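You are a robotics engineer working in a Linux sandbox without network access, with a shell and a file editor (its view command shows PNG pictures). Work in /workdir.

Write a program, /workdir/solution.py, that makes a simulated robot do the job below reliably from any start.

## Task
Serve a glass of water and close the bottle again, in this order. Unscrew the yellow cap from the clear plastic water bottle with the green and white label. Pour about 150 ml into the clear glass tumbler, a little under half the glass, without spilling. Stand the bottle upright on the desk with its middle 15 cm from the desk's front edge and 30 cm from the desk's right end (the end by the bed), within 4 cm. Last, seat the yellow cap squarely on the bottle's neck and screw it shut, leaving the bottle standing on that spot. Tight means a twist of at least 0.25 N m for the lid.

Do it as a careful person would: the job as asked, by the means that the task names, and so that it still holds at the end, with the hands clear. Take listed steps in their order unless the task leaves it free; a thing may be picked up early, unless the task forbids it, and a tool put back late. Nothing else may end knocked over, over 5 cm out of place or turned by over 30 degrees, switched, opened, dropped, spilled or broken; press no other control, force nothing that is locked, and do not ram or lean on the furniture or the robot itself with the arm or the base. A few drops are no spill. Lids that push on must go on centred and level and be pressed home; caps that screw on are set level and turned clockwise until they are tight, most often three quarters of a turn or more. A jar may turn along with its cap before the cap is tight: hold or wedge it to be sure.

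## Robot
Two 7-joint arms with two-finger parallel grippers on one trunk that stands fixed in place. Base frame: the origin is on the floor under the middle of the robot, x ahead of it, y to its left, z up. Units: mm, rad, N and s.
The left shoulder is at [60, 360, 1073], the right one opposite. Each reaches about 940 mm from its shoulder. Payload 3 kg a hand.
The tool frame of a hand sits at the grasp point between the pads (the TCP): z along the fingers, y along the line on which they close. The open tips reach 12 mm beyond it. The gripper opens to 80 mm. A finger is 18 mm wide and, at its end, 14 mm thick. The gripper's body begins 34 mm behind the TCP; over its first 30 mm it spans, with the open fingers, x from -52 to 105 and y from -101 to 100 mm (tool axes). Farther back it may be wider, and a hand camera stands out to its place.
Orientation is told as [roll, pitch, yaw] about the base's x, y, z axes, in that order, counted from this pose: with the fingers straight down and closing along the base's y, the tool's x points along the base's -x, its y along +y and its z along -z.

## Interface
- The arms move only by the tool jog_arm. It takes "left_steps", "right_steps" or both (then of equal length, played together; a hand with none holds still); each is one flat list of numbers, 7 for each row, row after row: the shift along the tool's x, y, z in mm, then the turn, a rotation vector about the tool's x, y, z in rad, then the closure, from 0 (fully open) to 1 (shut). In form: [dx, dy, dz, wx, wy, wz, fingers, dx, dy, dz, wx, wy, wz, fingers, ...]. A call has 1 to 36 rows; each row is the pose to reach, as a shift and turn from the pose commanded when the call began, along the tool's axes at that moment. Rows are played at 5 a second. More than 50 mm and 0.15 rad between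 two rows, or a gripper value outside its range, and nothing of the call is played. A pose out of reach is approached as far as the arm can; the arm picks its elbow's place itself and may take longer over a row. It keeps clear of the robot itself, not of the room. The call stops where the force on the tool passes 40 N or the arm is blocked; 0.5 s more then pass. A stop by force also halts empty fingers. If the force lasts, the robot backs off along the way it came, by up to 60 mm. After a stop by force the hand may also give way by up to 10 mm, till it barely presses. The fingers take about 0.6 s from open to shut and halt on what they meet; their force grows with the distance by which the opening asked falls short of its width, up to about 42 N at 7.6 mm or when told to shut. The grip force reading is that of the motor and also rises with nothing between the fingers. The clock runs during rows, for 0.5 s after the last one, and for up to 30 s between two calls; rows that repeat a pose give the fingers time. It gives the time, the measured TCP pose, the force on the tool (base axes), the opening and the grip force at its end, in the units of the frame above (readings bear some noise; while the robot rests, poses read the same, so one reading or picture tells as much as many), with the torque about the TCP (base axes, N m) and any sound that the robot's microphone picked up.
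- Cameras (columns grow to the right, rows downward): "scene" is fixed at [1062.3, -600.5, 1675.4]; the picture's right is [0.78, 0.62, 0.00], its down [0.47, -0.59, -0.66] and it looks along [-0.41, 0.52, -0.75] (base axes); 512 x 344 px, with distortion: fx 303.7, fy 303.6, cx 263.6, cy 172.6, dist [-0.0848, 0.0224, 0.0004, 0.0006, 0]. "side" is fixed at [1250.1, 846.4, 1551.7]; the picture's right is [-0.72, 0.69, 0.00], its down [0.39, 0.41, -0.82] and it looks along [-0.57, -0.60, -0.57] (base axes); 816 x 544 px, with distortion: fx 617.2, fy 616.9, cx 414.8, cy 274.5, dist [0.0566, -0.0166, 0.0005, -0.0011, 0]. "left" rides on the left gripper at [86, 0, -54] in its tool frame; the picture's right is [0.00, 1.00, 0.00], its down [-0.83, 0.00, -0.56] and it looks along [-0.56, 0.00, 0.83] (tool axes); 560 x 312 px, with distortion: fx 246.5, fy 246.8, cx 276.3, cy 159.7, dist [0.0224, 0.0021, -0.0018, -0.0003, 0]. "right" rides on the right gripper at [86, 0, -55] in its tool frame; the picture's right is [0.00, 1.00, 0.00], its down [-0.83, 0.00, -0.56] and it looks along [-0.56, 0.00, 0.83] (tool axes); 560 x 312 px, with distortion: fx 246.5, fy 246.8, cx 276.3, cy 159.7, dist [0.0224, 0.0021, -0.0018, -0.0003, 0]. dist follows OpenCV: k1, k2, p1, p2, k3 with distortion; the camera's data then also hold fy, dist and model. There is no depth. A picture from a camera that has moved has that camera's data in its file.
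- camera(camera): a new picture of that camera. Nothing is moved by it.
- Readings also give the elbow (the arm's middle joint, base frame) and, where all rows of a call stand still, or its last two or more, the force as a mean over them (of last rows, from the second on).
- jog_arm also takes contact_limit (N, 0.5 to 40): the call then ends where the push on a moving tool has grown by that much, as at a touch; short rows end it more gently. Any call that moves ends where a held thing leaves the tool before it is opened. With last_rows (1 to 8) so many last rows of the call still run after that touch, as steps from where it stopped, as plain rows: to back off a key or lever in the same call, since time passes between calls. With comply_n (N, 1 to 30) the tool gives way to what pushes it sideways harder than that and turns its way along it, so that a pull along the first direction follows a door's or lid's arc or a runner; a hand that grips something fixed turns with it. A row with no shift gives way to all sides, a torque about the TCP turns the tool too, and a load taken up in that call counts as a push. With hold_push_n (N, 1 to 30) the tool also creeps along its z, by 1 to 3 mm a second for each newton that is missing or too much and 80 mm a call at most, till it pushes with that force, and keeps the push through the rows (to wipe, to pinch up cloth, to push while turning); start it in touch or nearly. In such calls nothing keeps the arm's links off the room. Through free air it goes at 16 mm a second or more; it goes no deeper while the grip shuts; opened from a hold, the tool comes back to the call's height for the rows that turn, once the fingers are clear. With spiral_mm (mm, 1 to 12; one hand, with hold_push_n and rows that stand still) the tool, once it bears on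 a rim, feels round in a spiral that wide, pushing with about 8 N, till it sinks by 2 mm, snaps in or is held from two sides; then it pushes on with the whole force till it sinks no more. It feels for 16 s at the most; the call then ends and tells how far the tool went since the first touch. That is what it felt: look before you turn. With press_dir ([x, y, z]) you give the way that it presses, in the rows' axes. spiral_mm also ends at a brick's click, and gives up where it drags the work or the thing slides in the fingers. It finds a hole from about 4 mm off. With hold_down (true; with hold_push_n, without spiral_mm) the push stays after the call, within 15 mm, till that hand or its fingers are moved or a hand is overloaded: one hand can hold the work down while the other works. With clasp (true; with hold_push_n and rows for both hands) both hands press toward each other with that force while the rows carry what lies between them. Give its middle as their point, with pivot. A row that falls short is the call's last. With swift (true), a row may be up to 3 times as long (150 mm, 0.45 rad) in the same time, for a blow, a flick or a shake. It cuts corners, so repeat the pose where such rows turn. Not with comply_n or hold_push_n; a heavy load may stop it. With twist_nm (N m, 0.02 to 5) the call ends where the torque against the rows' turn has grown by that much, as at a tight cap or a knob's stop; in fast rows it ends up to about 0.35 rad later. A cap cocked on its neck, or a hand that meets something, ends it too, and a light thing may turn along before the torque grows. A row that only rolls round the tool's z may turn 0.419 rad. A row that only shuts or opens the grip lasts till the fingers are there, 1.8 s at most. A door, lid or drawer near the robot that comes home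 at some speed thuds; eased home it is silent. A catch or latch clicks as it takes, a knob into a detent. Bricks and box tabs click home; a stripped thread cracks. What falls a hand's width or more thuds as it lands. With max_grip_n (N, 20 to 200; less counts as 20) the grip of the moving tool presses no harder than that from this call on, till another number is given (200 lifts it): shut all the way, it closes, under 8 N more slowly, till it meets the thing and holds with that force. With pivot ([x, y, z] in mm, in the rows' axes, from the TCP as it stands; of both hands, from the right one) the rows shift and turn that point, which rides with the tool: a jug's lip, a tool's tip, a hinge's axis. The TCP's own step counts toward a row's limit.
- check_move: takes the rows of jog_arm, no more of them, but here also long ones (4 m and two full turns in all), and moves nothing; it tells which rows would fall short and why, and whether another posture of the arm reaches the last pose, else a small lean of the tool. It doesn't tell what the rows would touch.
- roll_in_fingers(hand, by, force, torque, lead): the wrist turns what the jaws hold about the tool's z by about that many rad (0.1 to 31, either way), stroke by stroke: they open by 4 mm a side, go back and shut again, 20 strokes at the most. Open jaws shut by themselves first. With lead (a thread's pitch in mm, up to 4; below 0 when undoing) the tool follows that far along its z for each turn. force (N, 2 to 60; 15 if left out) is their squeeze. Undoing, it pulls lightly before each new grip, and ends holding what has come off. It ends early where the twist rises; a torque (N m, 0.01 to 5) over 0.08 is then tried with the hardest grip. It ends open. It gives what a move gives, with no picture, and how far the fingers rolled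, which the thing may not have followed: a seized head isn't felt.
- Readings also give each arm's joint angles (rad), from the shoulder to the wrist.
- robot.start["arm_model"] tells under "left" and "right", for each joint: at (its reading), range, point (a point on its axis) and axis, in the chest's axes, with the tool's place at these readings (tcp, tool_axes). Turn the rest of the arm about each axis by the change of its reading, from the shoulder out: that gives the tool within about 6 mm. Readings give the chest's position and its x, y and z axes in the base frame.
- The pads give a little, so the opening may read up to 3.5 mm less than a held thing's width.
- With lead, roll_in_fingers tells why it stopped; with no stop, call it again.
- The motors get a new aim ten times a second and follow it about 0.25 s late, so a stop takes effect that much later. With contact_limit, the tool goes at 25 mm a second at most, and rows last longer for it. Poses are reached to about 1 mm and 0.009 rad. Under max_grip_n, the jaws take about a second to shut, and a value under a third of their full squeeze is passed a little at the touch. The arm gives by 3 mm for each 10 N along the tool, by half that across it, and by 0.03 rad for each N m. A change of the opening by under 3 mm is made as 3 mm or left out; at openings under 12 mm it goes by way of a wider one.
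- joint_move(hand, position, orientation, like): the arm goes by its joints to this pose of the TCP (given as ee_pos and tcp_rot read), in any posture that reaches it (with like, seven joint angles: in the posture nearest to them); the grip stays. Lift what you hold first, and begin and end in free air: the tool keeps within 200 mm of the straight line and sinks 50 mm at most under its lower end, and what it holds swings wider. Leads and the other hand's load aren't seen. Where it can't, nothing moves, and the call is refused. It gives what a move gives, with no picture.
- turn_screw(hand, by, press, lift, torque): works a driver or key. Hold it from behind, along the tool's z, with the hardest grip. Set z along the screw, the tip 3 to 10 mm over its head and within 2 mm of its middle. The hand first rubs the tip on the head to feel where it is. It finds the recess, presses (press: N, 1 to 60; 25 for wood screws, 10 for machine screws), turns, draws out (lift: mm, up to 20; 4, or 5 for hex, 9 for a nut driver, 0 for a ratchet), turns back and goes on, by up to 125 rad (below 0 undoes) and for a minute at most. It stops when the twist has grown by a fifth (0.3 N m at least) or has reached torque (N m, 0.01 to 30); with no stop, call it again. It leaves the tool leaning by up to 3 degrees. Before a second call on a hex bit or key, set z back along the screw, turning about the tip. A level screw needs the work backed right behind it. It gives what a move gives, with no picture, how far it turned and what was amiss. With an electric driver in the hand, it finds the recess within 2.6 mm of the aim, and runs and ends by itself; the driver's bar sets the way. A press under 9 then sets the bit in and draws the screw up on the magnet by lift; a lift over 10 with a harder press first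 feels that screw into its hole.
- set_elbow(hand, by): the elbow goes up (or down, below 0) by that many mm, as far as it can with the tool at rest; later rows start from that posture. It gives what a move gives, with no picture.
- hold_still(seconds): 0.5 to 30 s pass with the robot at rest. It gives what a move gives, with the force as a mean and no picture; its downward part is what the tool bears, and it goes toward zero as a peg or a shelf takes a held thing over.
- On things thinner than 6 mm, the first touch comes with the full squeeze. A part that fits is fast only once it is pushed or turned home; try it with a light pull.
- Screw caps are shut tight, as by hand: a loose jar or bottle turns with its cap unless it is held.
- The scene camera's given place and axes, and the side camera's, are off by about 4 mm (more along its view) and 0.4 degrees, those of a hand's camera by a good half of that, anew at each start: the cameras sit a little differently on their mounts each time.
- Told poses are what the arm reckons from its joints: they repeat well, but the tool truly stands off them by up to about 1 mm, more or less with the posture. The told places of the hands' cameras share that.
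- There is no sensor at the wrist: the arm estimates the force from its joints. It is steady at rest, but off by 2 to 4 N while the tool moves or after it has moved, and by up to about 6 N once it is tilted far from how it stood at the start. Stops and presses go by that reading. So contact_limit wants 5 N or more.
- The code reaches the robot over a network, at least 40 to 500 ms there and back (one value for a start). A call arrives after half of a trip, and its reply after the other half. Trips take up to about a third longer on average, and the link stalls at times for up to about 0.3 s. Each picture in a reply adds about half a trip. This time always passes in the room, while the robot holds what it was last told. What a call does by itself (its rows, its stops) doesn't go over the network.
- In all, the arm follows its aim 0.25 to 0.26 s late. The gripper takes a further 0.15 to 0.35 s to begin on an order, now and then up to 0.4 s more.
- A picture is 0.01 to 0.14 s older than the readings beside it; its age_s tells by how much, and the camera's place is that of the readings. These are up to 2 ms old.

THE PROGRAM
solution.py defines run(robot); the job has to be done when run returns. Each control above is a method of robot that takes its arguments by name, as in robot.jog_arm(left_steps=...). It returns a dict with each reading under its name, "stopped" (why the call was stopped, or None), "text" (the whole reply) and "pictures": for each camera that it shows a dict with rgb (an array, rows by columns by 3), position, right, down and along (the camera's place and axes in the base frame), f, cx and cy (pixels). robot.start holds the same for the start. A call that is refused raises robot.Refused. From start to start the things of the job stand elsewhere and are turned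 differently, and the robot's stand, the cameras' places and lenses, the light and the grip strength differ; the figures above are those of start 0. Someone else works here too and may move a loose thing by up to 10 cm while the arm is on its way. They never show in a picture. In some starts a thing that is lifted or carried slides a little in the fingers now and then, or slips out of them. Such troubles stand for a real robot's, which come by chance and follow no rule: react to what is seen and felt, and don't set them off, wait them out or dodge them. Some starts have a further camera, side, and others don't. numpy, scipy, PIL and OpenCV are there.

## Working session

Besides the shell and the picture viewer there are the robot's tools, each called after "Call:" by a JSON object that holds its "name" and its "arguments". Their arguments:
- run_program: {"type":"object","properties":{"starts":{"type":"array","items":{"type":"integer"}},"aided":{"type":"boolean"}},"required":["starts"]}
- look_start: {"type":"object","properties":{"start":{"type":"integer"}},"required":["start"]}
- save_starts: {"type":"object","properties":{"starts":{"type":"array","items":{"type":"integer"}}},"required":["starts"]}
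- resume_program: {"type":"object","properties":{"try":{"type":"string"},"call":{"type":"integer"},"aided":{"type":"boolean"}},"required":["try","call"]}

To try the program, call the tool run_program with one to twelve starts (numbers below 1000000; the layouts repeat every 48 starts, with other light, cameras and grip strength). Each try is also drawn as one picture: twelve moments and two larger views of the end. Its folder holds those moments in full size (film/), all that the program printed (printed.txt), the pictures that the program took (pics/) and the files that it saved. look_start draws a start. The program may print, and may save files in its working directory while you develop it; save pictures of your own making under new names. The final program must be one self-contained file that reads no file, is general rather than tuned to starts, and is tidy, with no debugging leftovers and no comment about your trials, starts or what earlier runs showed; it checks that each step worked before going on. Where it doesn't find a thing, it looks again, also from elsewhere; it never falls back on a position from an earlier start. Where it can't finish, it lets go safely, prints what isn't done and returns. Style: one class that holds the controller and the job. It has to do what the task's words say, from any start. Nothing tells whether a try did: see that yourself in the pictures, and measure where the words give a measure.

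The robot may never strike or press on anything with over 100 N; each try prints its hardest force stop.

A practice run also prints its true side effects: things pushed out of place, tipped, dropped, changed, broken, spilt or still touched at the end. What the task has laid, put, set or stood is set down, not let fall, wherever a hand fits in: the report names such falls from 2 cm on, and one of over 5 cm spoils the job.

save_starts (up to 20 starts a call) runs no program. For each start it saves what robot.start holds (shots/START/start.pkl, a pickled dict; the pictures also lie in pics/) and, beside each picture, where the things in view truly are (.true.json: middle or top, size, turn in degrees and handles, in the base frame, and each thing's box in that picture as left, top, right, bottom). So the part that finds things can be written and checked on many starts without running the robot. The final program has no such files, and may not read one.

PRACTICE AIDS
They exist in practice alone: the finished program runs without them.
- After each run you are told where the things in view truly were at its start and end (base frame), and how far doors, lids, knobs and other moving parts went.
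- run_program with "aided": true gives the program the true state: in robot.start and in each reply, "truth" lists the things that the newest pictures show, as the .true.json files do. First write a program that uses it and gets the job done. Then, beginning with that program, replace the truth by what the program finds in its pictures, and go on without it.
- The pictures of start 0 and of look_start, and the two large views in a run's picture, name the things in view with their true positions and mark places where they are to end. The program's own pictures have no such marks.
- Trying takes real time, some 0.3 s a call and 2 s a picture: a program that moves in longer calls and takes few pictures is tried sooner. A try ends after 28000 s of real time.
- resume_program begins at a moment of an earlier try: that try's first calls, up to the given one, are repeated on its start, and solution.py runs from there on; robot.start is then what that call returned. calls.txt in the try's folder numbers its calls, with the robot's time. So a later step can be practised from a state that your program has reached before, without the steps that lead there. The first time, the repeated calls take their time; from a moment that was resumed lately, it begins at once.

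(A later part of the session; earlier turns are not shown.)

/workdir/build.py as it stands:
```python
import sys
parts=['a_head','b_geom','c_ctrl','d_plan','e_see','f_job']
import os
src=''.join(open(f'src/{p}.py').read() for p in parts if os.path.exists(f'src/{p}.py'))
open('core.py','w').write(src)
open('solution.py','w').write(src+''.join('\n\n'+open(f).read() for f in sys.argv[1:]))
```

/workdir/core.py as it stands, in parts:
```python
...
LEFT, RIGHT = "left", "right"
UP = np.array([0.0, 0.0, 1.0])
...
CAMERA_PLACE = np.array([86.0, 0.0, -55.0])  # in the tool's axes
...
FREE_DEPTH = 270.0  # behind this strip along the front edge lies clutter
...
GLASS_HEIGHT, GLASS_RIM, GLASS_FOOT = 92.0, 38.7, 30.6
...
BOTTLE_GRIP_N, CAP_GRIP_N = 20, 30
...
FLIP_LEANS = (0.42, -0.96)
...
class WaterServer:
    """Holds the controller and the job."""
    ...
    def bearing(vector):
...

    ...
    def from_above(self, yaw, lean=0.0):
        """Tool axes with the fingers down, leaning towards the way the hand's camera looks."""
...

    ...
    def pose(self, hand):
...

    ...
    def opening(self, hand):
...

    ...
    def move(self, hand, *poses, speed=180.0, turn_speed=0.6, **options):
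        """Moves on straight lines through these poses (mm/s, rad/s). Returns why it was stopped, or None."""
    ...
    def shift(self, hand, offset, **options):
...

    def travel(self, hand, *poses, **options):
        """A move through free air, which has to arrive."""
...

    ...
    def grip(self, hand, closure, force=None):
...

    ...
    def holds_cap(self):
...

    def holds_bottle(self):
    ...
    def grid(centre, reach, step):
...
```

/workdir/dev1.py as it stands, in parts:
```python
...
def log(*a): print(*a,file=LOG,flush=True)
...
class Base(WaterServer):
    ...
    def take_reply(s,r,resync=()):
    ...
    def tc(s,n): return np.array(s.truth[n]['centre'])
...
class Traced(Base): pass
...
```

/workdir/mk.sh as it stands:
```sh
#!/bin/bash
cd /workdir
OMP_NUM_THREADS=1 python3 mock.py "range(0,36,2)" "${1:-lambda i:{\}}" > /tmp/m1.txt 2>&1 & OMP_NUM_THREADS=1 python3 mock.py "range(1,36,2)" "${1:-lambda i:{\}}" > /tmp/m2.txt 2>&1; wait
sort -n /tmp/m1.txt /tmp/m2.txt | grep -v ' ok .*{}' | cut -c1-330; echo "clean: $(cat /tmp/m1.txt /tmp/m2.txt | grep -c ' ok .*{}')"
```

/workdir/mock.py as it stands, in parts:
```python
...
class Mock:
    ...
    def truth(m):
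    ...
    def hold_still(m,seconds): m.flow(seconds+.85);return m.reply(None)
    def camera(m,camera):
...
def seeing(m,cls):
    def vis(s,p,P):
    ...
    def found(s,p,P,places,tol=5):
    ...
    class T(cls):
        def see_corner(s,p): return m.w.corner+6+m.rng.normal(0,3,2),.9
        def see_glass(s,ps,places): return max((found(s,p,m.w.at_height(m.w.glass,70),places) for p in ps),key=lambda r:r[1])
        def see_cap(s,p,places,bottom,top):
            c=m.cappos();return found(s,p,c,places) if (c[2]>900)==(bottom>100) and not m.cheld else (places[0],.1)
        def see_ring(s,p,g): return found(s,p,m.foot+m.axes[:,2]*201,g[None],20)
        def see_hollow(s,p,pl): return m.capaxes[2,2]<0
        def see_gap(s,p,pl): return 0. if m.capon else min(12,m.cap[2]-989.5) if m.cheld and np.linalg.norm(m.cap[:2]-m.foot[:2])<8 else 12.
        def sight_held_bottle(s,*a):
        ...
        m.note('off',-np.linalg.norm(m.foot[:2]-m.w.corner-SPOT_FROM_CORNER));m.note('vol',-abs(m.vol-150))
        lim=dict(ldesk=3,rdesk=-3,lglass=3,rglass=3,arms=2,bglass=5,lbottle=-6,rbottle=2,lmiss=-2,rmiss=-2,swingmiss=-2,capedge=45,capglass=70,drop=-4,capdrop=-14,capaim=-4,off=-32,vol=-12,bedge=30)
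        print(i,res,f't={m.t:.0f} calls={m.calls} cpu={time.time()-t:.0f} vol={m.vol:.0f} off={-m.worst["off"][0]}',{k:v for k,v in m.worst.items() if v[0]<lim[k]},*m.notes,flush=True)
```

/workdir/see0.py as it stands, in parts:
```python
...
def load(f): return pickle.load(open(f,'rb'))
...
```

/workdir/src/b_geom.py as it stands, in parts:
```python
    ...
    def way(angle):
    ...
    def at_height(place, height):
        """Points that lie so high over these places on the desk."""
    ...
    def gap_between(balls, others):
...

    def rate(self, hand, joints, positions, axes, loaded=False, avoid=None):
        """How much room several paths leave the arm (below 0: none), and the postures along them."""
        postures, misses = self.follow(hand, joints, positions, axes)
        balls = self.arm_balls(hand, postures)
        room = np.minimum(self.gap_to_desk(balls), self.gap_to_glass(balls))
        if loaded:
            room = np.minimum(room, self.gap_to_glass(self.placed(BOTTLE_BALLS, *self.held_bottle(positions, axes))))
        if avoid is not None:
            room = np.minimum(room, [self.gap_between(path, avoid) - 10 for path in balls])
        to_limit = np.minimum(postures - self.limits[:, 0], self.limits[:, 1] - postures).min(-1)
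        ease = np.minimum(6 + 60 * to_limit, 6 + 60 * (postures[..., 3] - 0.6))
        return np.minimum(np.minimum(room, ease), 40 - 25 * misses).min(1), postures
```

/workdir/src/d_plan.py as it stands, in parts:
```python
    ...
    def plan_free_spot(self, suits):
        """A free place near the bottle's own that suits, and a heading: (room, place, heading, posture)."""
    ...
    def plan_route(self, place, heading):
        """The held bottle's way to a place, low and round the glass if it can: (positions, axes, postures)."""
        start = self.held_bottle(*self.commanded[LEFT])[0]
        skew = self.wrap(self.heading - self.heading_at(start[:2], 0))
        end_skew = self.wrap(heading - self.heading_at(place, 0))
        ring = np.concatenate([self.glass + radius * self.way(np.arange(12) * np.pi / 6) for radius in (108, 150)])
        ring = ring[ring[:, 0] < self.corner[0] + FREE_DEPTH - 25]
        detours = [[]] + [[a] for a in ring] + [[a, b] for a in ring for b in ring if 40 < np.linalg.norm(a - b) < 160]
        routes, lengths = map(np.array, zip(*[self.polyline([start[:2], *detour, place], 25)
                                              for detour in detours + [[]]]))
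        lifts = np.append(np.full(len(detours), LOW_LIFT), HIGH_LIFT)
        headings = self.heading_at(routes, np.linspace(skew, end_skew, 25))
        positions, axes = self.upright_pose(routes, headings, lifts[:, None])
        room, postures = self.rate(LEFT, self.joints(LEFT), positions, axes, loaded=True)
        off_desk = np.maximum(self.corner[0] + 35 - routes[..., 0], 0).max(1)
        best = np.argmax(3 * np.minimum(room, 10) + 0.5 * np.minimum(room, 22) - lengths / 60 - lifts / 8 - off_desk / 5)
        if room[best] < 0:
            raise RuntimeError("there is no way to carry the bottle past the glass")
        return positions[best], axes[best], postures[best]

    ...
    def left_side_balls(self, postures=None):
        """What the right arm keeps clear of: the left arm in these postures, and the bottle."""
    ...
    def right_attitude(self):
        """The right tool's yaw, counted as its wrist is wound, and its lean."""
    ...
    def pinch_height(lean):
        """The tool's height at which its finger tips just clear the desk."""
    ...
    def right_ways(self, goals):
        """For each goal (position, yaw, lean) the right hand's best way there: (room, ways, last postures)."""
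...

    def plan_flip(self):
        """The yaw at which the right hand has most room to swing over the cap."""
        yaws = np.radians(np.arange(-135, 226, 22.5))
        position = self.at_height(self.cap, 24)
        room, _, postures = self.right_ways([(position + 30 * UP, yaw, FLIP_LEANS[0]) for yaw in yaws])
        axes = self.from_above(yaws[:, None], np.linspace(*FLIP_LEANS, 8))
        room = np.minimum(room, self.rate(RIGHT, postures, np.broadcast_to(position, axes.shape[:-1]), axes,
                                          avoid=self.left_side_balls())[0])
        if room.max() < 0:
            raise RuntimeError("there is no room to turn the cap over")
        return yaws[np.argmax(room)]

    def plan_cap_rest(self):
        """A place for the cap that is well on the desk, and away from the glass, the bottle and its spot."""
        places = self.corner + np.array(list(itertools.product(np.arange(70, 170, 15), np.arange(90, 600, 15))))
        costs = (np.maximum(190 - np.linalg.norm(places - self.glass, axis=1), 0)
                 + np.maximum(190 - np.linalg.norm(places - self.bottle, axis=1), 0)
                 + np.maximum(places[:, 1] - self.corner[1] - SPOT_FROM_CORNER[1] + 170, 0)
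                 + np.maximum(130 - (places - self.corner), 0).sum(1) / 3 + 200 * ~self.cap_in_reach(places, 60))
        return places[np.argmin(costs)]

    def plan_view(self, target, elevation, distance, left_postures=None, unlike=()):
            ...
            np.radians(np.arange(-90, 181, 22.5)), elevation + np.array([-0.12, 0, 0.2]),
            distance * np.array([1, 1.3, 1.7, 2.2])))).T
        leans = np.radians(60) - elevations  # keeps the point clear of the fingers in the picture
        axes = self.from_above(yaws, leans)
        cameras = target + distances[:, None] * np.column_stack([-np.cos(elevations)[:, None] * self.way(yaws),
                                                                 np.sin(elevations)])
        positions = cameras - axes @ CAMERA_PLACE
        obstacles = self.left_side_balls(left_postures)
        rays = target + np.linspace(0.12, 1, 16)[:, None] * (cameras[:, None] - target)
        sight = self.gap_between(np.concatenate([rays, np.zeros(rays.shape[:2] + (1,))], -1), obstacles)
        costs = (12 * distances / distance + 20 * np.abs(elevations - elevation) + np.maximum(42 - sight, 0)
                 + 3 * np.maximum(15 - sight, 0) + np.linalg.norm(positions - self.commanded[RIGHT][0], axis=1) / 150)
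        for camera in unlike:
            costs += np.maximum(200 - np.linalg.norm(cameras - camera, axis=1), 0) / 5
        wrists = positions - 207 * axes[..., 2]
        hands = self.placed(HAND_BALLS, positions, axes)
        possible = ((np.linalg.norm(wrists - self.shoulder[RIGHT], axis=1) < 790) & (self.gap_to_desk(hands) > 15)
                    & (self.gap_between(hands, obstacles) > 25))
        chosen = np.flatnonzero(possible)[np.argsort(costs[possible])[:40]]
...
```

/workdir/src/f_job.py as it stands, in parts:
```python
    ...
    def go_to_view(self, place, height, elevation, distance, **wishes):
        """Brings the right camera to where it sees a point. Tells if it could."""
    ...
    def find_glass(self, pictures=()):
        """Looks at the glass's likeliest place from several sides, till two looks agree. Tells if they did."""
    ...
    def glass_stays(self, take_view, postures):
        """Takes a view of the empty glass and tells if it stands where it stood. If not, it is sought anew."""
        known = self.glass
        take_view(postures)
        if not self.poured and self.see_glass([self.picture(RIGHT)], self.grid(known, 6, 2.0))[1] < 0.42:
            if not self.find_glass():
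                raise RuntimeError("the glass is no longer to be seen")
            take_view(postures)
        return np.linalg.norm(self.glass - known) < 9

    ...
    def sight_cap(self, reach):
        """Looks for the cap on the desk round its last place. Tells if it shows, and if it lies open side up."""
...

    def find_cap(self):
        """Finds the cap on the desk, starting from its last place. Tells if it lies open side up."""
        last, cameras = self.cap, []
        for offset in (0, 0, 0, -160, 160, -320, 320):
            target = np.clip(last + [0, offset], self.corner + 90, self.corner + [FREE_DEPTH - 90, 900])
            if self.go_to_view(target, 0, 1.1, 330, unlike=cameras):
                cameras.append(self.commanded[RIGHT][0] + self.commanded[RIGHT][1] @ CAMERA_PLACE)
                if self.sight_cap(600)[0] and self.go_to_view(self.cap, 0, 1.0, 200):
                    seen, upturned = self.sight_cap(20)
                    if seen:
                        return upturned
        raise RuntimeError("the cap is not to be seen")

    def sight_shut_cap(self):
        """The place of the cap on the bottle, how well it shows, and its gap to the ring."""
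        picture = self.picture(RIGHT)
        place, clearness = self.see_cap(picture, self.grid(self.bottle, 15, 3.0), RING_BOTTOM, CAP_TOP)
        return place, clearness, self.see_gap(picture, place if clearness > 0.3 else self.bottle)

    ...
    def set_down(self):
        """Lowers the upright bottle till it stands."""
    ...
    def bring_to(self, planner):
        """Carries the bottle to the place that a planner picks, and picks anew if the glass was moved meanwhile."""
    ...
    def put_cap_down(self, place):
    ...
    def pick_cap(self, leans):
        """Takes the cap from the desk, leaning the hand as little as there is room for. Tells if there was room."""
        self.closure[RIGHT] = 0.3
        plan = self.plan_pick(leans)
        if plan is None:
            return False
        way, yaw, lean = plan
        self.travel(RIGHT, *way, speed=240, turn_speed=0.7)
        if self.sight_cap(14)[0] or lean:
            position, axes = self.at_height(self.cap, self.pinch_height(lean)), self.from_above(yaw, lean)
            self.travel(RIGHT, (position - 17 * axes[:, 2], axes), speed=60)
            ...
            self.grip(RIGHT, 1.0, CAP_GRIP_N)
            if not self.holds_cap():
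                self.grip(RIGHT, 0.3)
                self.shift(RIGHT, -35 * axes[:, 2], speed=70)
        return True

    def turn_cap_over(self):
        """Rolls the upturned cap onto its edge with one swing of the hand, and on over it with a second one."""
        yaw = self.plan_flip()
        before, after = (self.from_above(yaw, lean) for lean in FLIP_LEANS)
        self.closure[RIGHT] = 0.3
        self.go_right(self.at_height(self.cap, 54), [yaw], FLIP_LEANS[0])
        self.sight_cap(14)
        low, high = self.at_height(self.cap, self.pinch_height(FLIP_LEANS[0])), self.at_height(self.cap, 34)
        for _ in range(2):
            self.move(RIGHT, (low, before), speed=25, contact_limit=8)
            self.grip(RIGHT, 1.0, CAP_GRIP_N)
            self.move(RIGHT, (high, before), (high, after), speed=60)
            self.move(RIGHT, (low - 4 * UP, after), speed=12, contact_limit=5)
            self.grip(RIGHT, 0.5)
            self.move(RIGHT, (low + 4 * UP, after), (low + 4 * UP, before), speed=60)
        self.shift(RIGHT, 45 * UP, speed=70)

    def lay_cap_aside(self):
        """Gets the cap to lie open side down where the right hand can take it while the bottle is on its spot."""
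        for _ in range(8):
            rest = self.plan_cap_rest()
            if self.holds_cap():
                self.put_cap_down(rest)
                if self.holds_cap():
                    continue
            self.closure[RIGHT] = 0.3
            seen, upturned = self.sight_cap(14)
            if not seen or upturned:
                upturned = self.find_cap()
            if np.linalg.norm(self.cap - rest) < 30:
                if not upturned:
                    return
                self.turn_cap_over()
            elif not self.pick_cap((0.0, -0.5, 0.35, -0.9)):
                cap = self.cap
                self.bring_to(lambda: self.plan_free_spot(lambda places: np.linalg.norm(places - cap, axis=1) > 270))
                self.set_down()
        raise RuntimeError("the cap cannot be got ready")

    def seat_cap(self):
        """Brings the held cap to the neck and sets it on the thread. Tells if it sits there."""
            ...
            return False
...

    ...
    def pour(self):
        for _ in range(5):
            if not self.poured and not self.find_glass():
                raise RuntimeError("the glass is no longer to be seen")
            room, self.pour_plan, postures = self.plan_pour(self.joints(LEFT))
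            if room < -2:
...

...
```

```bash
cd /workdir && python3 - <<'EOF'
p='src/d_plan.py';s=open(p).read()
s=s.replace("- lengths / 60 - lifts / 8 - off_desk / 5)","- lengths / 60 - lifts / 3 - off_desk / 2)")
s=s.replace("""        rays = target + np.linspace(0.12, 1, 16)[:, None] * (cameras[:, None] - target)
        sight = self.gap_between(np.concatenate([rays, np.zeros(rays.shape[:2] + (1,))], -1), obstacles)
""","""        sight = self.gap_to_rays(target, cameras, obstacles)
""")
open(p,'w').write(s)
p='src/b_geom.py';s=open(p).read()
s=s.replace("""    def rate(self, hand""","""    def gap_to_rays(self, targets, cameras, balls):
        \"\"\"How far these balls keep from the lines of sight.\"\"\"
        rays = targets[..., None, :] + np.linspace(0.12, 1, 16)[:, None] * (cameras - targets)[:, None]
        return self.gap_between(np.concatenate([rays, np.zeros(rays.shape[:2] + (1,))], -1), balls)

    def rate(self, hand""")
open(p,'w').write(s)
p='src/f_job.py';s=open(p).read()
s=s.replace("""        if not self.poured and self.see_glass([self.picture(RIGHT)], self.grid(known, 6, 2.0))[1] < 0.42:
            if not self.find_glass():
""","""        if self.poured:
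            return True
        picture = self.picture(RIGHT)
        rim = self.at_height(known + GLASS_RIM * self.way(np.arange(12) * np.pi / 6), GLASS_HEIGHT)
        in_sight = np.mean(self.gap_to_rays(rim, picture["position"], self.left_side_balls()) > 3)
        if in_sight > 0.55 and self.see_glass([picture], self.grid(known, 6, 2.0))[1] < 0.42 * in_sight:
            if not self.find_glass():
""")
s=s.replace("""        for _ in range(5):
            if not self.poured and not self.find_glass():
                raise RuntimeError("the glass is no longer to be seen")
            room, self.pour_plan""","""        self.find_glass()
        for _ in range(5):
            room, self.pour_plan""")
open(p,'w').write(s)
p='mock.py';s=open(p).read()
s=s.replace("""        def see_glass(s,ps,places): return max((found(s,p,m.w.at_height(m.w.glass,70),places) for p in ps),key=lambda r:r[1])
""","""        def see_glass(s,ps,places):
            def one(p):
                x=m.w.glass+(p['position']-p['true'])[:2]+m.rng.normal(0,.4,2);sh=np.mean([vis(s,p,P) for P in m.w.at_height(m.w.glass+38*m.w.way(np.arange(12)*np.pi/6),92)])
                return (x,.75*sh) if sh>.3 and np.linalg.norm(places-x,axis=1).min()<5 else (places[m.rng.integers(len(places))],.2)
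            return max(map(one,ps),key=lambda r:r[1])
""")
open(p,'w').write(s)
EOF
python3 build.py dev1.py && time ./mk.sh; grep -c "find_glass t" /tmp/mock/log*.txt | grep -v ":2"; grep "find_glass -> False" /tmp/mock/log*.txt
```

```text
1 ok t=270 calls=157 cpu=3 vol=146 off=2 {'bedge': (29, 'tip<pour')}
4 ok t=252 calls=152 cpu=3 vol=145 off=19 {'bedge': (4, 'walk<carry')}
5 ok t=258 calls=148 cpu=3 vol=143 off=1 {'bedge': (7, 'walk<carry')}
7 ok t=263 calls=158 cpu=3 vol=136 off=5 {'bedge': (3, 'walk<carry'), 'vol': (-14, '')}
10 ok t=252 calls=148 cpu=3 vol=146 off=12 {'bedge': (14, 'walk<carry'), 'capglass': (47, 'carry_cap<put_cap_down')}
11 ok t=248 calls=147 cpu=3 vol=146 off=17 {'bedge': (6, 'walk<carry')}
12 ok t=273 calls=154 cpu=3 vol=134 off=13 {'bedge': (29, 'walk<carry'), 'vol': (-16, '')}
15 ok t=250 calls=151 cpu=2 vol=135 off=19 {'vol': (-15, '')}
19 ok t=229 calls=133 cpu=3 vol=136 off=1 {'capedge': (25, 'roll_in_fingers<roll'), 'bedge': (26, 'walk<carry'), 'vol': (-14, '')}
23 ok t=265 calls=152 cpu=3 vol=145 off=5 {'bedge': (-16, 'walk<carry')}
clean: 26
/tmp/mock/log.txt:0
real	0m56.069s
user	1m46.322s
sys	0m1.346s
```

```bash
cd /workdir && sed -i 's/vol=-12,bedge=30/vol=-18,bedge=-20/; s/capedge=45,capglass=70/capedge=20,capglass=40/' mock.py && echo BOTTLE && ./mk.sh "lambda i:dict(bottle=(i*7)%30)" ; echo CAP1; ./mk.sh "lambda i:dict(cap=[(i*5)%22,np.array([25,-30])*(1 if i%4<2 else -1),1 if i%3 else -1])"; echo GLASS; ./mk.sh "lambda i:dict(glass=[(i*3)%10,np.array([40,-70])*(1 if i%4<2 else -1)])"
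```

```text
BOTTLE
4 ok t=274 calls=170 cpu=3 vol=144 off=18 {'lbottle': (-47, 'grip<release_bottle')} bottle fell
11 ok t=270 calls=165 cpu=3 vol=144 off=16 {'lbottle': (-43, 'regrip<carry')} bottle fell
31 ok t=279 calls=172 cpu=4 vol=145 off=3 {'lbottle': (-7, 'set_down<regrip')} bottle fell
clean: 33
CAP1
2 FAIL Gave up: there is no way to carry the cap. Not done: unscrewing the cap, pouring the water, standing the bottle on its spot, screwing the cap shut. Could not let go cleanly: there is no way to carry the cap.  t=118 calls=62 cpu=2 vol=0 off=271 {'rglass': (-2, 'grip<pick_cap'), 'off': (-271, ''), 'vol': (-150, '')} cap fel
3 ok t=315 calls=184 cpu=4 vol=146 off=2 {'rmiss': (-13, 'turn_cap_over<lay_cap_aside')} cap fell at [703. -86.]
10 FAIL Gave up: the cap cannot be got ready. Not done: unscrewing the cap, pouring the water, standing the bottle on its spot, screwing the cap shut.  t=196 calls=126 cpu=7 vol=0 off=71 {'off': (-71, ''), 'vol': (-150, '')} cap fell at [655. 115.]
18 FAIL Gave up: the cap cannot be got ready. Not done: unscrewing the cap, pouring the water, standing the bottle on its spot, screwing the cap shut.  t=280 calls=153 cpu=8 vol=0 off=93 {'off': (-93, ''), 'vol': (-150, '')} cap fell at [651. 105.]
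19 ok t=297 calls=179 cpu=5 vol=145 off=1 {'capedge': (11, 'carry_cap<put_cap_down')} cap fell at [631. 124.]
20 FAIL Gave up: there is no way to carry the cap. Not done: unscrewing the cap, pouring the water, standing the bottle on its spot, screwing the cap shut. Could not let go cleanly: there is no way to carry the cap.  t=122 calls=66 cpu=2 vol=0 off=332 {'rglass': (-1, 'pick_cap<lay_cap_aside'), 'off': (-332, ''), 'vol': (-150, ''
22 FAIL Gave up: the cap cannot be got ready. Not done: unscrewing the cap, pouring the water, standing the bottle on its spot, screwing the cap shut.  t=207 calls=129 cpu=7 vol=0 off=90 {'off': (-90, ''), 'vol': (-150, '')} cap fell at [605. 155.]
23 ok t=330 calls=198 cpu=5 vol=147 off=5 {'rglass': (1, 'carry_cap<put_cap_down')} cap fell at [654. -73.]
24 ok t=298 calls=176 cpu=4 vol=148 off=14 {'rmiss': (-23, 'turn_cap_over<lay_cap_aside')} cap fell at [ 768. -157.]
27 FAIL Gave up: the cap is not to be seen. Not done: unscrewing the cap, pouring the water, standing the bottle on its spot, screwing the cap shut.  t=310 calls=174 cpu=8 vol=0 off=12 {'vol': (-150, '')} cap fell at [650.  69.]
28 ok t=268 calls=165 cpu=4 vol=144 off=15 {'rglass': (2, 'carry_cap<put_cap_down')} cap fell at [719.  -9.]
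30 FAIL Gave up: the cap is not to be seen. Not done: unscrewing the cap, pouring the water, standing the bottle on its spot, screwing the cap shut. Could not let go cleanly: the right hand finds no free way.  t=189 calls=98 cpu=4 vol=0 off=107 {'rmiss': (-402, 'turn_cap_over<lay_cap_aside'), 'rdesk': (-64, 'turn_cap_over<lay_ca
31 FAIL Gave up: the cap is not to be seen. Not done: unscrewing the cap, pouring the water, standing the bottle on its spot, screwing the cap shut.  t=156 calls=78 cpu=3 vol=0 off=96 {'off': (-96, ''), 'vol': (-150, '')} cap fell at [ 654. -178.]
clean: 23
GLASS
7 ok t=264 calls=159 cpu=3 vol=143 off=5 {'bglass': (-37, 'walk<carry')} glass moved
16 ok t=253 calls=153 cpu=4 vol=146 off=2 {'bglass': (-7, 'walk<carry'), 'lglass': (-41, 'walk<carry')} glass moved
34 ok t=263 calls=155 cpu=3 vol=146 off=10 {'capglass': (34, 'carry_cap<put_cap_down')} glass moved
clean: 33
```

```bash
cd /workdir && EV="lambda i:dict(cap=[(i*5)%22,np.array([25,-30])*(1 if i%4<2 else -1),1 if i%3 else -1])"; python3 mock.py "[10,18,22,27,30,31]" "$EV" | cut -c1-60,330-500; for i in 10 18 22 27 30 31; do python3 -c "
from offl import truth
b,g,c=truth($i);print('=== $i bottle',b,'glass',g,'corner',c)"; sed -n '/lay_cap_aside t/,$p' /tmp/mock/log$i.txt | sed 's/np.float64//g' | cut -c1-150 | head -24; done
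```

```text
10 FAIL Gave up: the cap cannot be got ready. Not done: unsc
18 FAIL Gave up: the cap cannot be got ready. Not done: unsc
22 FAIL Gave up: the cap cannot be got ready. Not done: unsc
27 FAIL Gave up: the cap is not to be seen. Not done: unscre
30 FAIL Gave up: the cap is not to be seen. Not done: unscreap_aside'), 'off': (-107, ''), 'vol': (-150, '')} cap fell at [ 724. -274.]
31 FAIL Gave up: the cap is not to be seen. Not done: unscre
=== 10 bottle [833.  30.] glass [727. -17.] corner [ 620. -530.]
lay_cap_aside t=90.0
  put_cap_down t=90.0 [ 753.5 -406.4]
   >> t 91.1 the held thing left the tool L [676.0, 96.6, 908.9] 58.0 R [679.4, 84.9, 1024.9] 5.0
  #0 see_cap -> ([670.5  81.6], 0.20) true [(654.6540880876772), (114.9706746960498), (786.5)] 0
  find_cap t=94.0
    #0 see_cap -> ([ 730.5 -296.4], 0.20) true [(654.6540880876772), (114.9706746960498), (786.5)] 0
    #0 see_cap -> ([811.5 -92.4], 0.20) true [(654.6540880876772), (114.9706746960498), (786.5)] 0
    #0 see_cap -> ([654.8 114.8], 0.85) true [(654.6540880876772), (114.9706746960498), (786.5)] 0
    #0 see_hollow -> False 
    #0 see_cap -> ([655.1 115.2], 0.85) true [(654.6540880876772), (114.9706746960498), (786.5)] 0
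    #0 see_hollow -> False 
  #0 find_cap -> False 
  pick_cap t=104.2 (0.00, -0.50, 0.35, -0.90)
  #0 pick_cap -> False 
  #0 plan_stand -> (26.10, [ 713.5 -186.4], -1.17, [ 0.5  0.9  0.1  1.3  2.2  0.7 -2.6]) 
  carry t=104.2 [ 713.5 -186.4] -1.17
    #0 see_glass -> ([726.1 -16.8], 0.75) true [(727.0), (-17.0)]
    #0 sight_held_bottle -> ([ 5.2  0.2 -0.1], 0.80) open 58.0 true [-0.8  2.1 -0.1] 0
  #0 carry -> True 
  set_down t=127.4
   >> t 129.9 the force on the tool changed by as much as was asked L [711.9, -182.7, 909.0] 58.0 R [765.5, -18.1, 1031.2] 56.0
  #0 see_cap -> ([654.1 114.8], 0.85) true [(654.6540880876772), (114.9706746960498), (786.5)] 0
  #0 see_hollow -> False 
  pick_cap t=130.3 (0.00, -0.50, 0.35, -0.90)
=== 18 bottle [823. 122.] glass [768. -15.] corner [ 620. -480.]
lay_cap_aside t=90.2
  #0 see_cap -> ([675.9  70.7], 0.20) true [(650.9506369320832), (104.71918278131865), (786.5)] 180
  find_cap t=90.5
    #0 see_cap -> ([ 666.9 -415.3], 0.20) true [(650.9506369320832), (104.71918278131865), (786.5)] 180
    #0 see_cap -> ([681.9 -22.3], 0.20) true [(650.9506369320832), (104.71918278131865), (786.5)] 180
    #0 see_cap -> ([831.9 -37.3], 0.20) true [(650.9506369320832), (104.71918278131865), (786.5)] 180
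    #0 see_cap -> ([828.9 205.7], 0.20) true [(650.9506369320832), (104.71918278131865), (786.5)] 180
    #0 see_cap -> ([651.1 104.5], 0.85) true [(650.9506369320832), (104.71918278131865), (786.5)] 180
    #0 see_hollow -> True 
    #0 see_cap -> ([650.3 105.3], 0.85) true [(650.9506369320832), (104.71918278131865), (786.5)] 180
    #0 see_hollow -> True 
  #0 find_cap -> True 
  pick_cap t=113.6 (0.00, -0.50, 0.35, -0.90)
  #0 pick_cap -> False 
  #0 plan_stand -> (25.96, [ 674.9 -172.3], -1.18, [ 0.5  0.8  0.2  1.5  2.3  0.7 -2.7]) 
  carry t=113.6 [ 674.9 -172.3] -1.18
    #0 see_glass -> ([768.6 -15.8], 0.75) true [(768.0), (-15.0)]
    #0 sight_held_bottle -> ([5.9 0.1 0. ], 0.80) open 58.0 true [-0.1  2.4  0. ] 0
  #0 carry -> True 
  set_down t=131.8
   >> t 134.3 the force on the tool changed by as much as was asked L [673.4, -168.6, 908.9] 58.0 R [767.3, -89.8, 1019.5] 56.0
  #0 see_cap -> ([651.1 104. ], 0.85) true [(650.9506369320832), (104.71918278131865), (786.5)] 180
  #0 see_hollow -> True 
  find_cap t=134.7
=== 22 bottle [703. 417.] glass [754.   1.] corner [ 570. -430.]
lay_cap_aside t=97.8
  #0 see_cap -> ([632.8 122.8], 0.20) true [(605.0114503081164), (154.56693011818828), (786.5)] 0
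  find_cap t=98.1
    #0 see_cap -> ([740.8 458.8], 0.20) true [(605.0114503081164), (154.56693011818828), (786.5)] 0
    #0 see_cap -> ([788.8 470.8], 0.20) true [(605.0114503081164), (154.56693011818828), (786.5)] 0
    #0 see_cap -> ([635.8  86.8], 0.20) true [(605.0114503081164), (154.56693011818828), (786.5)] 0
    #0 see_cap -> ([647.8 167.8], 0.20) true [(605.0114503081164), (154.56693011818828), (786.5)] 0
    #0 see_cap -> ([605.9 154.6], 0.85) true [(605.0114503081164), (154.56693011818828), (786.5)] 0
    #0 see_hollow -> False 
    #0 see_cap -> ([605.9 153.5], 0.85) true [(605.0114503081164), (154.56693011818828), (786.5)] 0
    #0 see_hollow -> False 
  #0 find_cap -> False 
  pick_cap t=121.6 (0.00, -0.50, 0.35, -0.90)
  #0 pick_cap -> False 
  #0 plan_stand -> (31.49, [ 628.8 -120.2], -1.17, [ 0.3  0.7  0.4  1.8  2.3  0.8 -2.8]) 
  carry t=121.6 [ 628.8 -120.2] -1.17
    #0 see_glass -> ([754.6   1.3], 0.75) true [(754.0), (1.0)]
    #0 sight_held_bottle -> ([ 6.  -0.1 -0. ], 0.80) open 58.0 true [ 0.   2.2 -0. ] 0
  #0 carry -> True 
  set_down t=139.8
   >> t 142.3 the force on the tool changed by as much as was asked L [627.3, -116.5, 908.9] 58.0 R [752.5, -74.8, 1019.5] 56.0
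  #0 see_cap -> ([604.9 154.1], 0.85) true [(605.0114503081164), (154.56693011818828), (786.5)] 0
  #0 see_hollow -> False 
  pick_cap t=142.7 (0.00, -0.50, 0.35, -0.90)
=== 27 bottle [778. 266.] glass [765. 109.] corner [ 620. -480.]
lay_cap_aside t=95.6
  #0 see_cap -> ([670.4  45.4], 0.20) true [(650.2444257465418), (68.7838929506271), (786.5)] 180
  find_cap t=95.9
    #0 see_cap -> ([898.4 288.4], 0.20) true [(650.2444257465418), (68.7838929506271), (786.5)] 180
    #0 see_cap -> ([ 817.4 -248.6], 0.20) true [(650.2444257465418), (68.7838929506271), (786.5)] 180
    #0 see_cap -> ([718.4 570.4], 0.20) true [(650.2444257465418), (68.7838929506271), (786.5)] 180
    #0 see_cap -> ([650.5  69.2], 0.85) true [(650.2444257465418), (68.7838929506271), (786.5)] 180
    #0 see_hollow -> True 
    #0 see_cap -> ([650.5  69.2], 0.85) true [(650.2444257465418), (68.7838929506271), (786.5)] 180
    #0 see_hollow -> True 
  #0 find_cap -> True 
  pick_cap t=111.0 (0.00, -0.50, 0.35, -0.90)
  #0 pick_cap -> False 
  #0 plan_stand -> (29.90, [ 780.4 -170.6], -1.11, [ 0.5  1.1  0.2  1.   2.1  0.6 -2.4]) 
  carry t=111.0 [ 780.4 -170.6] -1.11
    #0 see_glass -> ([765.  109.4], 0.75) true [(765.0), (109.0)]
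    #0 sight_held_bottle -> ([ 6. -0. -0.], 0.80) open 58.0 true [-0.  -1.8 -0. ] 0
  #0 carry -> True 
  set_down t=127.7
   >> t 130.2 the force on the tool changed by as much as was asked L [778.6, -167.1, 908.9] 58.0 R [765.6, -125.6, 1158.6] 56.0
  #0 see_cap -> ([652.4  72.4], 0.20) true [(650.2444257465418), (68.7838929506271), (786.5)] 180
  find_cap t=130.5
    #0 see_cap -> ([811.4 333.4], 0.20) true [(650.2444257465418), (68.7838929506271), (786.5)] 180
    #0 see_cap -> ([651.1  68.6], 0.85) true [(650.2444257465418), (68.7838929506271), (786.5)] 180
=== 30 bottle [781. 362.] glass [687.  72.] corner [ 620. -430.]
lay_cap_aside t=109.2
  put_cap_down t=109.2 [ 748.2 -304.9]
   >> t 112.7 the held thing left the tool L [671.6, -81.2, 908.9] 58.0 R [748.2, -304.9, 815.0] 5.0
  #0 see_cap -> ([ 743.2 -311.9], 0.20) true [(723.8165951934753), (-274.3936867768766), (786.5)] 180
  find_cap t=115.6
    #0 see_cap -> ([ 723.7 -274.5], 0.85) true [(723.8165951934753), (-274.3936867768766), (786.5)] 180
    #0 see_hollow -> True 
    #0 see_cap -> ([ 724.  -274.3], 0.85) true [(723.8165951934753), (-274.3936867768766), (786.5)] 180
    #0 see_hollow -> True 
  #0 find_cap -> True 
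  pick_cap t=123.7 (0.00, -0.50, 0.35, -0.90)
    #0 see_cap -> ([ 723.7 -274.2], 0.85) true [(723.8165951934753), (-274.3936867768766), (786.5)] 180
    #0 see_hollow -> True 
  #0 pick_cap -> True 
  put_cap_down t=130.3 [ 748.2 -304.9]
   >> t 133.9 the force on the tool changed by as much as was asked L [671.6, -81.2, 908.9] 58.0 R [748.2, -304.9, 792.5] 30.7
  #0 see_cap -> ([ 748.2 -305. ], 0.85) true [(748.2663711969165), (-305.1333346028981), (786.5)] 180
  #0 see_hollow -> True 
  find_cap t=136.8
    #0 see_cap -> ([ 748.3 -305. ], 0.85) true [(748.2663711969165), (-305.1333346028981), (786.5)] 180
    #0 see_hollow -> True 
    #0 see_cap -> ([ 748.3 -305.4], 0.85) true [(748.2663711969165), (-305.1333346028981), (786.5)] 180
    #0 see_hollow -> True 
  #0 find_cap -> True 
=== 31 bottle [731. 329.] glass [671. -20.] corner [ 620. -480.]
lay_cap_aside t=112.4
  #0 see_cap -> ([ 679.3 -197.2], 0.20) true [(654.0566338627187), (-177.81589130492222), (786.5)] 0
  find_cap t=112.7
    #0 see_cap -> ([727.3 321.8], 0.20) true [(654.0566338627187), (-177.81589130492222), (786.5)] 0
    #0 see_cap -> ([643.3 369.8], 0.20) true [(654.0566338627187), (-177.81589130492222), (786.5)] 0
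    #0 see_cap -> ([847.3 246.8], 0.20) true [(654.0566338627187), (-177.81589130492222), (786.5)] 0
    #0 see_cap -> ([ 697.3 -299.2], 0.20) true [(654.0566338627187), (-177.81589130492222), (786.5)] 0
    #0 see_cap -> ([ 805.3 -194.2], 0.20) true [(654.0566338627187), (-177.81589130492222), (786.5)] 0
    #0 see_cap -> ([ 850.3 -125.2], 0.20) true [(654.0566338627187), (-177.81589130492222), (786.5)] 0
    #0 see_cap -> ([ 850.3 -287.2], 0.20) true [(654.0566338627187), (-177.81589130492222), (786.5)] 0
set_down t=145.4
   >> t 146.5 the force on the tool changed by as much as was asked L [677.0, -204.4, 906.0] 58.0 R [687.9, 50.7, 1014.6] 56.0
clear_right t=146.5
  park_right t=146.5
clear_left t=150.0
```

```bash
cd /workdir && cat x2.py; sed -n 135,143p runs/010_start1/calls.txt | cut -c1-200; ls runs
```

```text
def spiral(s):
    p0,A=s.pose(RIGHT);b=s.tc('water bottle');d=(b-s.tc('lid'))*[1,1,0];p0=p0+d;s.closure[RIGHT]=1.
    for off,push,sp in (((2,0),5,4),((0,-3),8,5),((-1.2,1.2),8,3),((-3.5,-2),8,6)):
        s.move(RIGHT,(p0+[*off,0],A),speed=30)
        st=s.shift(RIGHT,-24*UP,speed=12,contact_limit=5)
        log('OFF',off,st,s.pose(RIGHT)[0],s.state['right_contact_force'],'gap',s.see_gap(s.picture(RIGHT,'a'),b[:2]),s.tc('lid'),s.tc('water bottle'),*s.capinhand())
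        st=s.shift(RIGHT,0*UP,hold_push_n=push,spiral_mm=sp);s.commanded[RIGHT]=s.pose(RIGHT)
        log('SPI',st,s.state['text'][-400:].split('\n')[-3:],s.pose(RIGHT)[0],s.state['right_contact_force'],'gap',s.see_gap(s.picture(RIGHT,'b'),b[:2]),s.tc('lid'),s.tc('water bottle'),s.truth['water bottle']['tilt'],*s.capinhand())
        if off[0]>-3: s.move(RIGHT,(np.append(s.pose(RIGHT)[0][:2],p0[2]),A),speed=25)
    log(s.roll(12.,TIGHT_NM,THREAD_PITCH),'gap',s.see_gap(s.picture(RIGHT,'c'),b[:2]),s.tc('lid'),s.tc('water bottle'))
def flip(s):
    c=s.tc('lid')[:2];s.cap=c;s.closure[RIGHT]=.3;s.holding=False
    for h,yaw in ((200,1.5),(110,1.5),(50,1.5),(50,0.),(50,-1.)):
        s.go_right(s.at_height(c,h),[yaw]);s.picture(RIGHT,'up')
    yaw=0.;s.go_right(s.at_height(c,50),[yaw],.42);s.picture(RIGHT,'lean')
    for k,h in enumerate((10,17)):
        st=s.move(RIGHT,(s.at_height(c,h),s.from_above(yaw,.42)),speed=30,contact_limit=8);s.grip(RIGHT,1.,20);s.picture(RIGHT,'g');log('grip',st,s.opening(RIGHT),s.truth['lid'],*s.capinhand())
        s.move(RIGHT,(s.at_height(c,30),s.from_above(yaw,.42)),(s.at_height(c,30),s.from_above(yaw,-.96)),speed=60)
        st=s.move(RIGHT,(s.at_height(c,8),s.from_above(yaw,-.96)),speed=12,contact_limit=5);s.picture(RIGHT,'d');log('down',st,s.pose(RIGHT)[0],s.truth['lid'],*s.capinhand())
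        s.grip(RIGHT,.55);s.picture(RIGHT,'o');log('open',s.opening(RIGHT),s.truth['lid'],*s.capinhand())
        if k==0: s.move(RIGHT,(s.at_height(c,19),s.from_above(yaw,-.96)),(s.at_height(c,19),s.from_above(yaw,.42)),speed=60);s.picture(RIGHT,'r');log('back',s.truth['lid'],*s.capinhand())
    s.move(RIGHT,(s.at_height(c,50),s.from_above(yaw,-.96)),(s.at_height(c,50),s.from_above(yaw,0)),speed=60);s.picture(RIGHT,'e');log('end',s.truth['lid'])
def run(robot):
    try:
        s=Exp(robot,1);(spiral if s.state['t']<200 else flip)(s)
    except Exception: log(traceback.format_exc())
135 218.0 s roll_in_fingers
136 218.1 s camera
137 219.8 s jog_arm
138 221.0 s jog_arm
139 225.6 s jog_arm
140 225.7 s camera
141 228.4 s jog_arm
003_start5
004_start5
005_start5
006_start5
007_start5
008_start0
008_start8
009_start0
009_start8
010_start1
010_start10
010_start12
010_start15
010_start19
010_start2
010_start3
010_start31
010_start4
010_start6
010_start7
010_start9
011_start6
012_start1
013_start1
```

```bash
cd /workdir && cat x1.py | head -30; python3 - <<'EOF'
p='src/d_plan.py';s=open(p).read()
old=s[s.index("    def plan_flip(self):"):s.index("    def plan_cap_rest(self):")]
new='''    def plan_flip(self):
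        """The right hand's way to over the cap, and the yaw at which it has most room to swing there."""
        yaws = np.radians(np.arange(-135, 226, 15))
        room, ways, postures = self.right_ways([(self.at_height(self.cap, 54), yaw, FLIP_LEANS[0]) for yaw in yaws])
        swing = np.linspace(*FLIP_LEANS, 10)
        axes = self.from_above(yaws[:, None], np.tile(np.append(swing, swing[::-1]), 2))
        positions = np.broadcast_to(self.at_height(self.cap, 30), axes.shape[:-1])
        room = np.minimum(room, self.rate(RIGHT, postures, positions, axes, avoid=self.left_side_balls())[0])
        best = np.argmax(np.minimum(room, 13) - np.abs(yaws - self.right_attitude()[0]) / 2)
        if room[best] < 0:
            raise RuntimeError("there is no room to turn the cap over")
        return ways[best], yaws[best]

'''
s=s.replace(old,new)
s=s.replace("""        if room[best] < 0:
            raise RuntimeError("there is no way to carry the cap")""","""        if room[best] < -4:
            raise RuntimeError("there is no way to carry the cap")""")
open(p,'w').write(s)
p='src/f_job.py';s=open(p).read()
old=s[s.index("    def turn_cap_over(self):"):s.index("    def seat_cap(self):")]
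new='''    def turn_cap_over(self):
        """Rolls the upturned cap onto its edge with one swing of the hand, and on over it with a second one."""
        way, yaw = self.plan_flip()
        before, after = (self.from_above(yaw, lean) for lean in FLIP_LEANS)
        self.travel(RIGHT, *way, speed=240, turn_speed=0.7)
        self.sight_cap(14)
        low = self.at_height(self.cap, self.pinch_height(FLIP_LEANS[0]))
        for _ in range(2):
            self.move(RIGHT, (low + 4 * UP, before), speed=60)
            self.move(RIGHT, (low, before), speed=25, contact_limit=8)
            self.grip(RIGHT, 1.0, CAP_GRIP_N)
            self.move(RIGHT, (low + 16 * UP, before), (low + 16 * UP, after), speed=60)
            self.move(RIGHT, (low, after), speed=12, contact_limit=5)
            self.grip(RIGHT, 0.5)
            low = low - np.append(9 * self.way(yaw), 0)  # where the cap has come to stand
            self.move(RIGHT, (low + 6 * UP, after), speed=60)
        self.cap = low[:2] + 9 * self.way(yaw)
        self.travel(RIGHT, (low + 40 * UP, after), (self.at_height(self.cap, 56), before), speed=70)

    def make_room(self):
        """Stands the bottle far to the left of the fallen cap, so that the left arm is out of the way."""
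        cap = self.cap
        self.bring_to(lambda: self.plan_free_spot(lambda places: places[:, 1] > cap[1] + 260))
        self.set_down()

    def lay_cap_aside(self):
        """Gets the cap to lie open side down where the right hand can take it while the bottle is on its spot."""
        for _ in range(10):
            rest = self.plan_cap_rest()
            if self.holds_cap():
                self.put_cap_down(rest)
                if self.holds_cap():
                    continue
            self.closure[RIGHT] = 0.3
            crowded = self.bottle[1] < self.cap[1] + 240
            seen, upturned = self.sight_cap(14)
            if not seen:
                seen, upturned = self.find_cap((0, 0) if crowded else (0, 0, -160, 160, 0, -320, 320))
            if seen and np.linalg.norm(self.cap - rest) < 40:
                if not upturned:
                    return
                self.turn_cap_over()
            elif not (seen and self.pick_cap((0.0, -0.5, 0.35, -0.9))):
                if self.bottle[1] > self.cap[1] + 240:
                    raise RuntimeError("the cap is out of reach" if seen else "the cap is not to be seen")
                self.make_room()
        raise RuntimeError("the cap cannot be got ready")

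'''
s=s.replace(old,new)
old=s[s.index("    def find_cap(self):"):s.index("    def sight_shut_cap(self):")]
new='''    def find_cap(self, offsets):
        """Seeks the cap so far to the left of its last place. Tells if it shows, and if it lies open side up."""
        last, cameras = self.cap, []
        for offset in offsets:
            target = np.clip(last + [0, offset], self.corner + 60, self.corner + [FREE_DEPTH - 60, 900])
            if self.go_to_view(target, 0, 1.1, 330, unlike=cameras):
                cameras.append(self.commanded[RIGHT][0] + self.commanded[RIGHT][1] @ CAMERA_PLACE)
                if self.sight_cap(600)[0] and self.go_to_view(self.cap, 0, 1.0, 200):
                    seen, upturned = self.sight_cap(20)
                    if seen:
                        return True, upturned
        self.cap = last
        return False, False

'''
s=s.replace(old,new)
s=s.replace("""            if not self.holds_cap():
                self.grip(RIGHT, 0.3)
                self.shift(RIGHT, -35 * axes[:, 2], speed=70)
        return True
""","""            if not self.holds_cap():
                self.grip(RIGHT, 0.3)
            self.shift(RIGHT, -(15 if self.holds_cap() else 35) * axes[:, 2], speed=70)
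        return True
""")
open(p,'w').write(s)
EOF
python3 build.py dev1.py;  echo CAP1; ./mk.sh "lambda i:dict(cap=[(i*5)%22,np.array([25,-30])*(1 if i%4<2 else -1),1 if i%3 else -1])"
```

```text
class Exp(Aided):
    def __init__(s,robot,i):
        st=pickle.load(open(f'/workdir/shots/{i}/start.pkl','rb'))
        for k in ('arm_model','chest position'): robot.start.setdefault(k,st[k])
        s.truth={};s.n=0;s.state={}
        if 'left_ee_pos' not in robot.start: robot.start.update(robot.hold_still(seconds=.5))
        WaterServer.__init__(s,robot)
        s.picture('scene');s.picture(LEFT);s.picture(RIGHT)
        if 'front desk strip' in s.truth: s.corner=np.array(s.truth['front desk strip']['top'][:2])-[135,665]
        s.glass=s.tc('tumbler')[:2];s.bottle=s.tc('water bottle')[:2]
        for h in (LEFT,RIGHT): s.closure[h]=1. if s.state[h+'_finger_force']>5 else 1-min(80,s.opening(h))/80
        s.holding=s.holds_bottle();s.heading=s.bearing(s.pose(LEFT)[1][:,2])
    def rest(s,sec=1.):
        r=s.take_reply(s.robot.hold_still(seconds=sec));return r['left_mean force'][2]
CAP1
2 ok t=267 calls=160 cpu=4 vol=148 off=4 {'rglass': (-2, 'grip<pick_cap')} cap fell at [682. -19.]
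12 FAIL Gave up: there is no room to turn the cap over. Not done: unscrewing the cap, pouring the water, standing the bottle on its spot, screwing the cap shut.  t=137 calls=71 cpu=2 vol=0 off=103 {'off': (-103, ''), 'vol': (-150, '')} cap fell at [ 789. -408.]
19 ok t=292 calls=179 cpu=5 vol=142 off=1 {'capedge': (11, 'pick_cap<lay_cap_aside')} cap fell at [631. 124.]
20 ok t=273 calls=166 cpu=4 vol=145 off=11 {'rglass': (-1, 'pick_cap<lay_cap_aside')} cap fell at [ 698. -114.]
23 ok t=326 calls=196 cpu=4 vol=148 off=5 {'rglass': (1, 'grip<pick_cap')} cap fell at [654. -73.]
clean: 31
```

```bash
cd /workdir && sed -i 's/if seen and np.linalg.norm(self.cap - rest) < 40:/if seen and np.linalg.norm(self.cap - rest) < (20 if upturned else 45):/' src/f_job.py && cat > x1.py <<'EOF'
class Exp(Traced):
    def __init__(s,robot,i):
        st=pickle.load(open(f'/workdir/shots/{i}/start.pkl','rb'))
        for k in ('arm_model','chest position'): robot.start.setdefault(k,st[k])
        if 'left_ee_pos' not in robot.start: robot.start.update(robot.hold_still(seconds=.5))
        Traced.__init__(s,robot)
        for c in ('scene',LEFT,RIGHT): s.take_reply(robot.camera(camera=c))
        s.corner=np.array(s.truth['front desk strip']['top'][:2])-[135,665]
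        s.glass=s.tc('tumbler')[:2];s.bottle=s.tc('water bottle')[:2]
        for h in (LEFT,RIGHT): s.closure[h]=1. if s.state[h+'_finger_force']>5 else 1-min(80,s.opening(h))/80
        s.holding=s.holds_bottle();s.heading=s.bearing(s.pose(LEFT)[1][:,2])
EOF
cat > x3.py <<'EOF'
def grip(s,h,c,f=None):
    r=WaterServer.grip(s,h,c,f);s.picture(RIGHT,'g');log('grip',c,r,s.pose(RIGHT)[0],s.truth['lid']['centre'],s.truth['lid']['tilt']);return r
Exp.grip=grip
def run(robot):
    try:
        s=Exp(robot,1);s.cap=s.tc('lid')[:2]+[20,20];s.lay_cap_aside();log('done',s.truth['lid'])
    except Exception: log(traceback.format_exc())
EOF
python3 build.py dev1.py x1.py x3.py
```

```text
(no output)
```

Call:
{"name": "resume_program", "arguments": {"try": "010_start1", "call": 141, "aided": true}}

```text
start 1: the program ran to its end; ended at 247 s after 21 calls; force stops 0; side effects: none; picture: runs/014_start1/film.png
truly, at the start (base frame, mm): water bottle middle [833.0, 457.0, 886.0], turned -2.0 degrees; tumbler middle [650.0, -120.0, 826.0], turned -91.0 degrees; front desk strip top [755.0, 185.0, 780.0], turned -90.0 degrees; lid middle [833.0, 457.0, 990.0], turned -2.0 degrees
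truly, at the end (base frame, mm): water bottle middle [769.0, -180.0, 886.0], turned -51.0 degrees; tumbler middle [650.0, -120.0, 826.0], turned -91.0 degrees; front desk strip top [755.0, 185.0, 780.0], turned -90.0 degrees; lid middle [751.0, -377.0, 786.0], turned 44.0 degrees; pink rag middle [969.0, -367.0, 788.0], its own corners [[887.0, -301.0, 781.0], [935.0, -423.0, 781.0], [1046.0, -442.0, 785.0], [1047.0, -290.0, 781.0]], 46% lying open; number pad zero key middle [1135.0, -369.0, 796.0], slid to -0.0 (shut 0.0, open 3.0); right key middle [1135.0, -336.0, 796.0], slid to -0.0 (shut 0.0, open 3.0); down key middle [1135.0, -317.0, 796.0], slid to -0.0 (shut 0.0, open 3.0); left key middle [1135.0, -298.0, 796.0], slid to -0.0 (shut 0.0, open 3.0); right ctrl key middle [1135.0, -269.0, 796.0], slid to -0.0 (shut 0.0, open 3.0); up key middle [1154.0, -317.0, 796.0], slid to -0.0 (shut 0.0, open 3.0); keyboard cord middle [1138.0, -230.0, 789.0]; lower blue folder middle [1073.0, -113.0, 794.0], turned -86.0 degrees; lower blue folder cover middle [1074.0, -113.0, 796.0], turned to -0.0 degrees (shut 0.0, open 178.0); right shift key middle [1154.0, -258.0, 796.0], slid to -0.0 (shut 0.0, open 3.0); upper blue folder middle [1088.0, -106.0, 799.0], turned -86.0 degrees
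truly, parts that move: lower blue folder cover turns from 0 (shut) to 178 (open) degrees: -0 at the start, -0 to -0 on the way, -0 at the end; upper blue folder cover turns from 0 (shut) to 178 (open) degrees: -0 at the start, -0 to -0 on the way, -0 at the end; left key slides from 0 (shut) to 3 (open) mm: -0 at the start, -0 to -0 on the way, -0 at the end; down key slides from 0 (shut) to 3 (open) mm: -0 at the start, -0 to -0 on the way, -0 at the end; right ctrl key slides from 0 (shut) to 3 (open) mm: -0 at the start, -0 to -0 on the way, -0 at the end; right key slides from 0 (shut) to 3 (open) mm: -0 at the start, -0 to -0 on the way, -0 at the end; number pad zero key slides from 0 (shut) to 3 (open) mm: -0 at the start, -0 to -0 on the way, -0 at the end; up key slides from 0 (shut) to 3 (open) mm: -0 at the start, -0 to -0 on the way, -0 at the end
```

```bash
cd /workdir; sed 's/np.float64//g' runs/014_start1/log.txt | cut -c1-220
```

```text
lay_cap_aside t=228.4
  #1 see_cap -> ([ 704.7 -293.3], 0.19) true [703.0, -294.0, 786.0] 180
  find_cap t=228.4 (0, 0)
    #2 see_cap -> ([ 702.9 -297.7], 0.80) true [703.0, -294.0, 786.0] 180
    #2 see_hollow -> True 
    #3 see_cap -> ([ 702.7 -296.4], 0.86) true [703.0, -294.0, 786.0] 180
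    #3 see_hollow -> True 
  #3 find_cap -> (True, True) 
  pick_cap t=233.0 (0.00, -0.50, 0.35, -0.90)
    #4 see_cap -> ([ 702.4 -294.9], 0.98) true [703.0, -294.0, 786.0] 180
    #4 see_hollow -> False 
grip 1.0 30.7 [ 701.4 -295.9  793. ] [703.0, -295.0, 787.0] 180
  #5 pick_cap -> True 
  put_cap_down t=240.7 [ 750. -375.]
   >> t 244.5 stopped in row 5 (right hand): the force on the tool changed by as much as was asked L [690.6, -15.1, 1142.8] 79.9 R [749.2, -376.6, 793.0] 30.7
grip 0.3 55.7 [ 748.7 -375.9  792.7] [751.0, -377.0, 786.0] 180
  #7 see_cap -> ([ 751.4 -377.9], 0.98) true [751.0, -377.0, 786.0] 180
  #7 see_hollow -> False 
done {'name': 'lid', 'centre': [751.0, -377.0, 786.0], 'size': [32.0, 32.0, 13.0], 'yaw': 44.0, 'tilt': 180, 'foot_top_z': [780.0, 793.0]}
```

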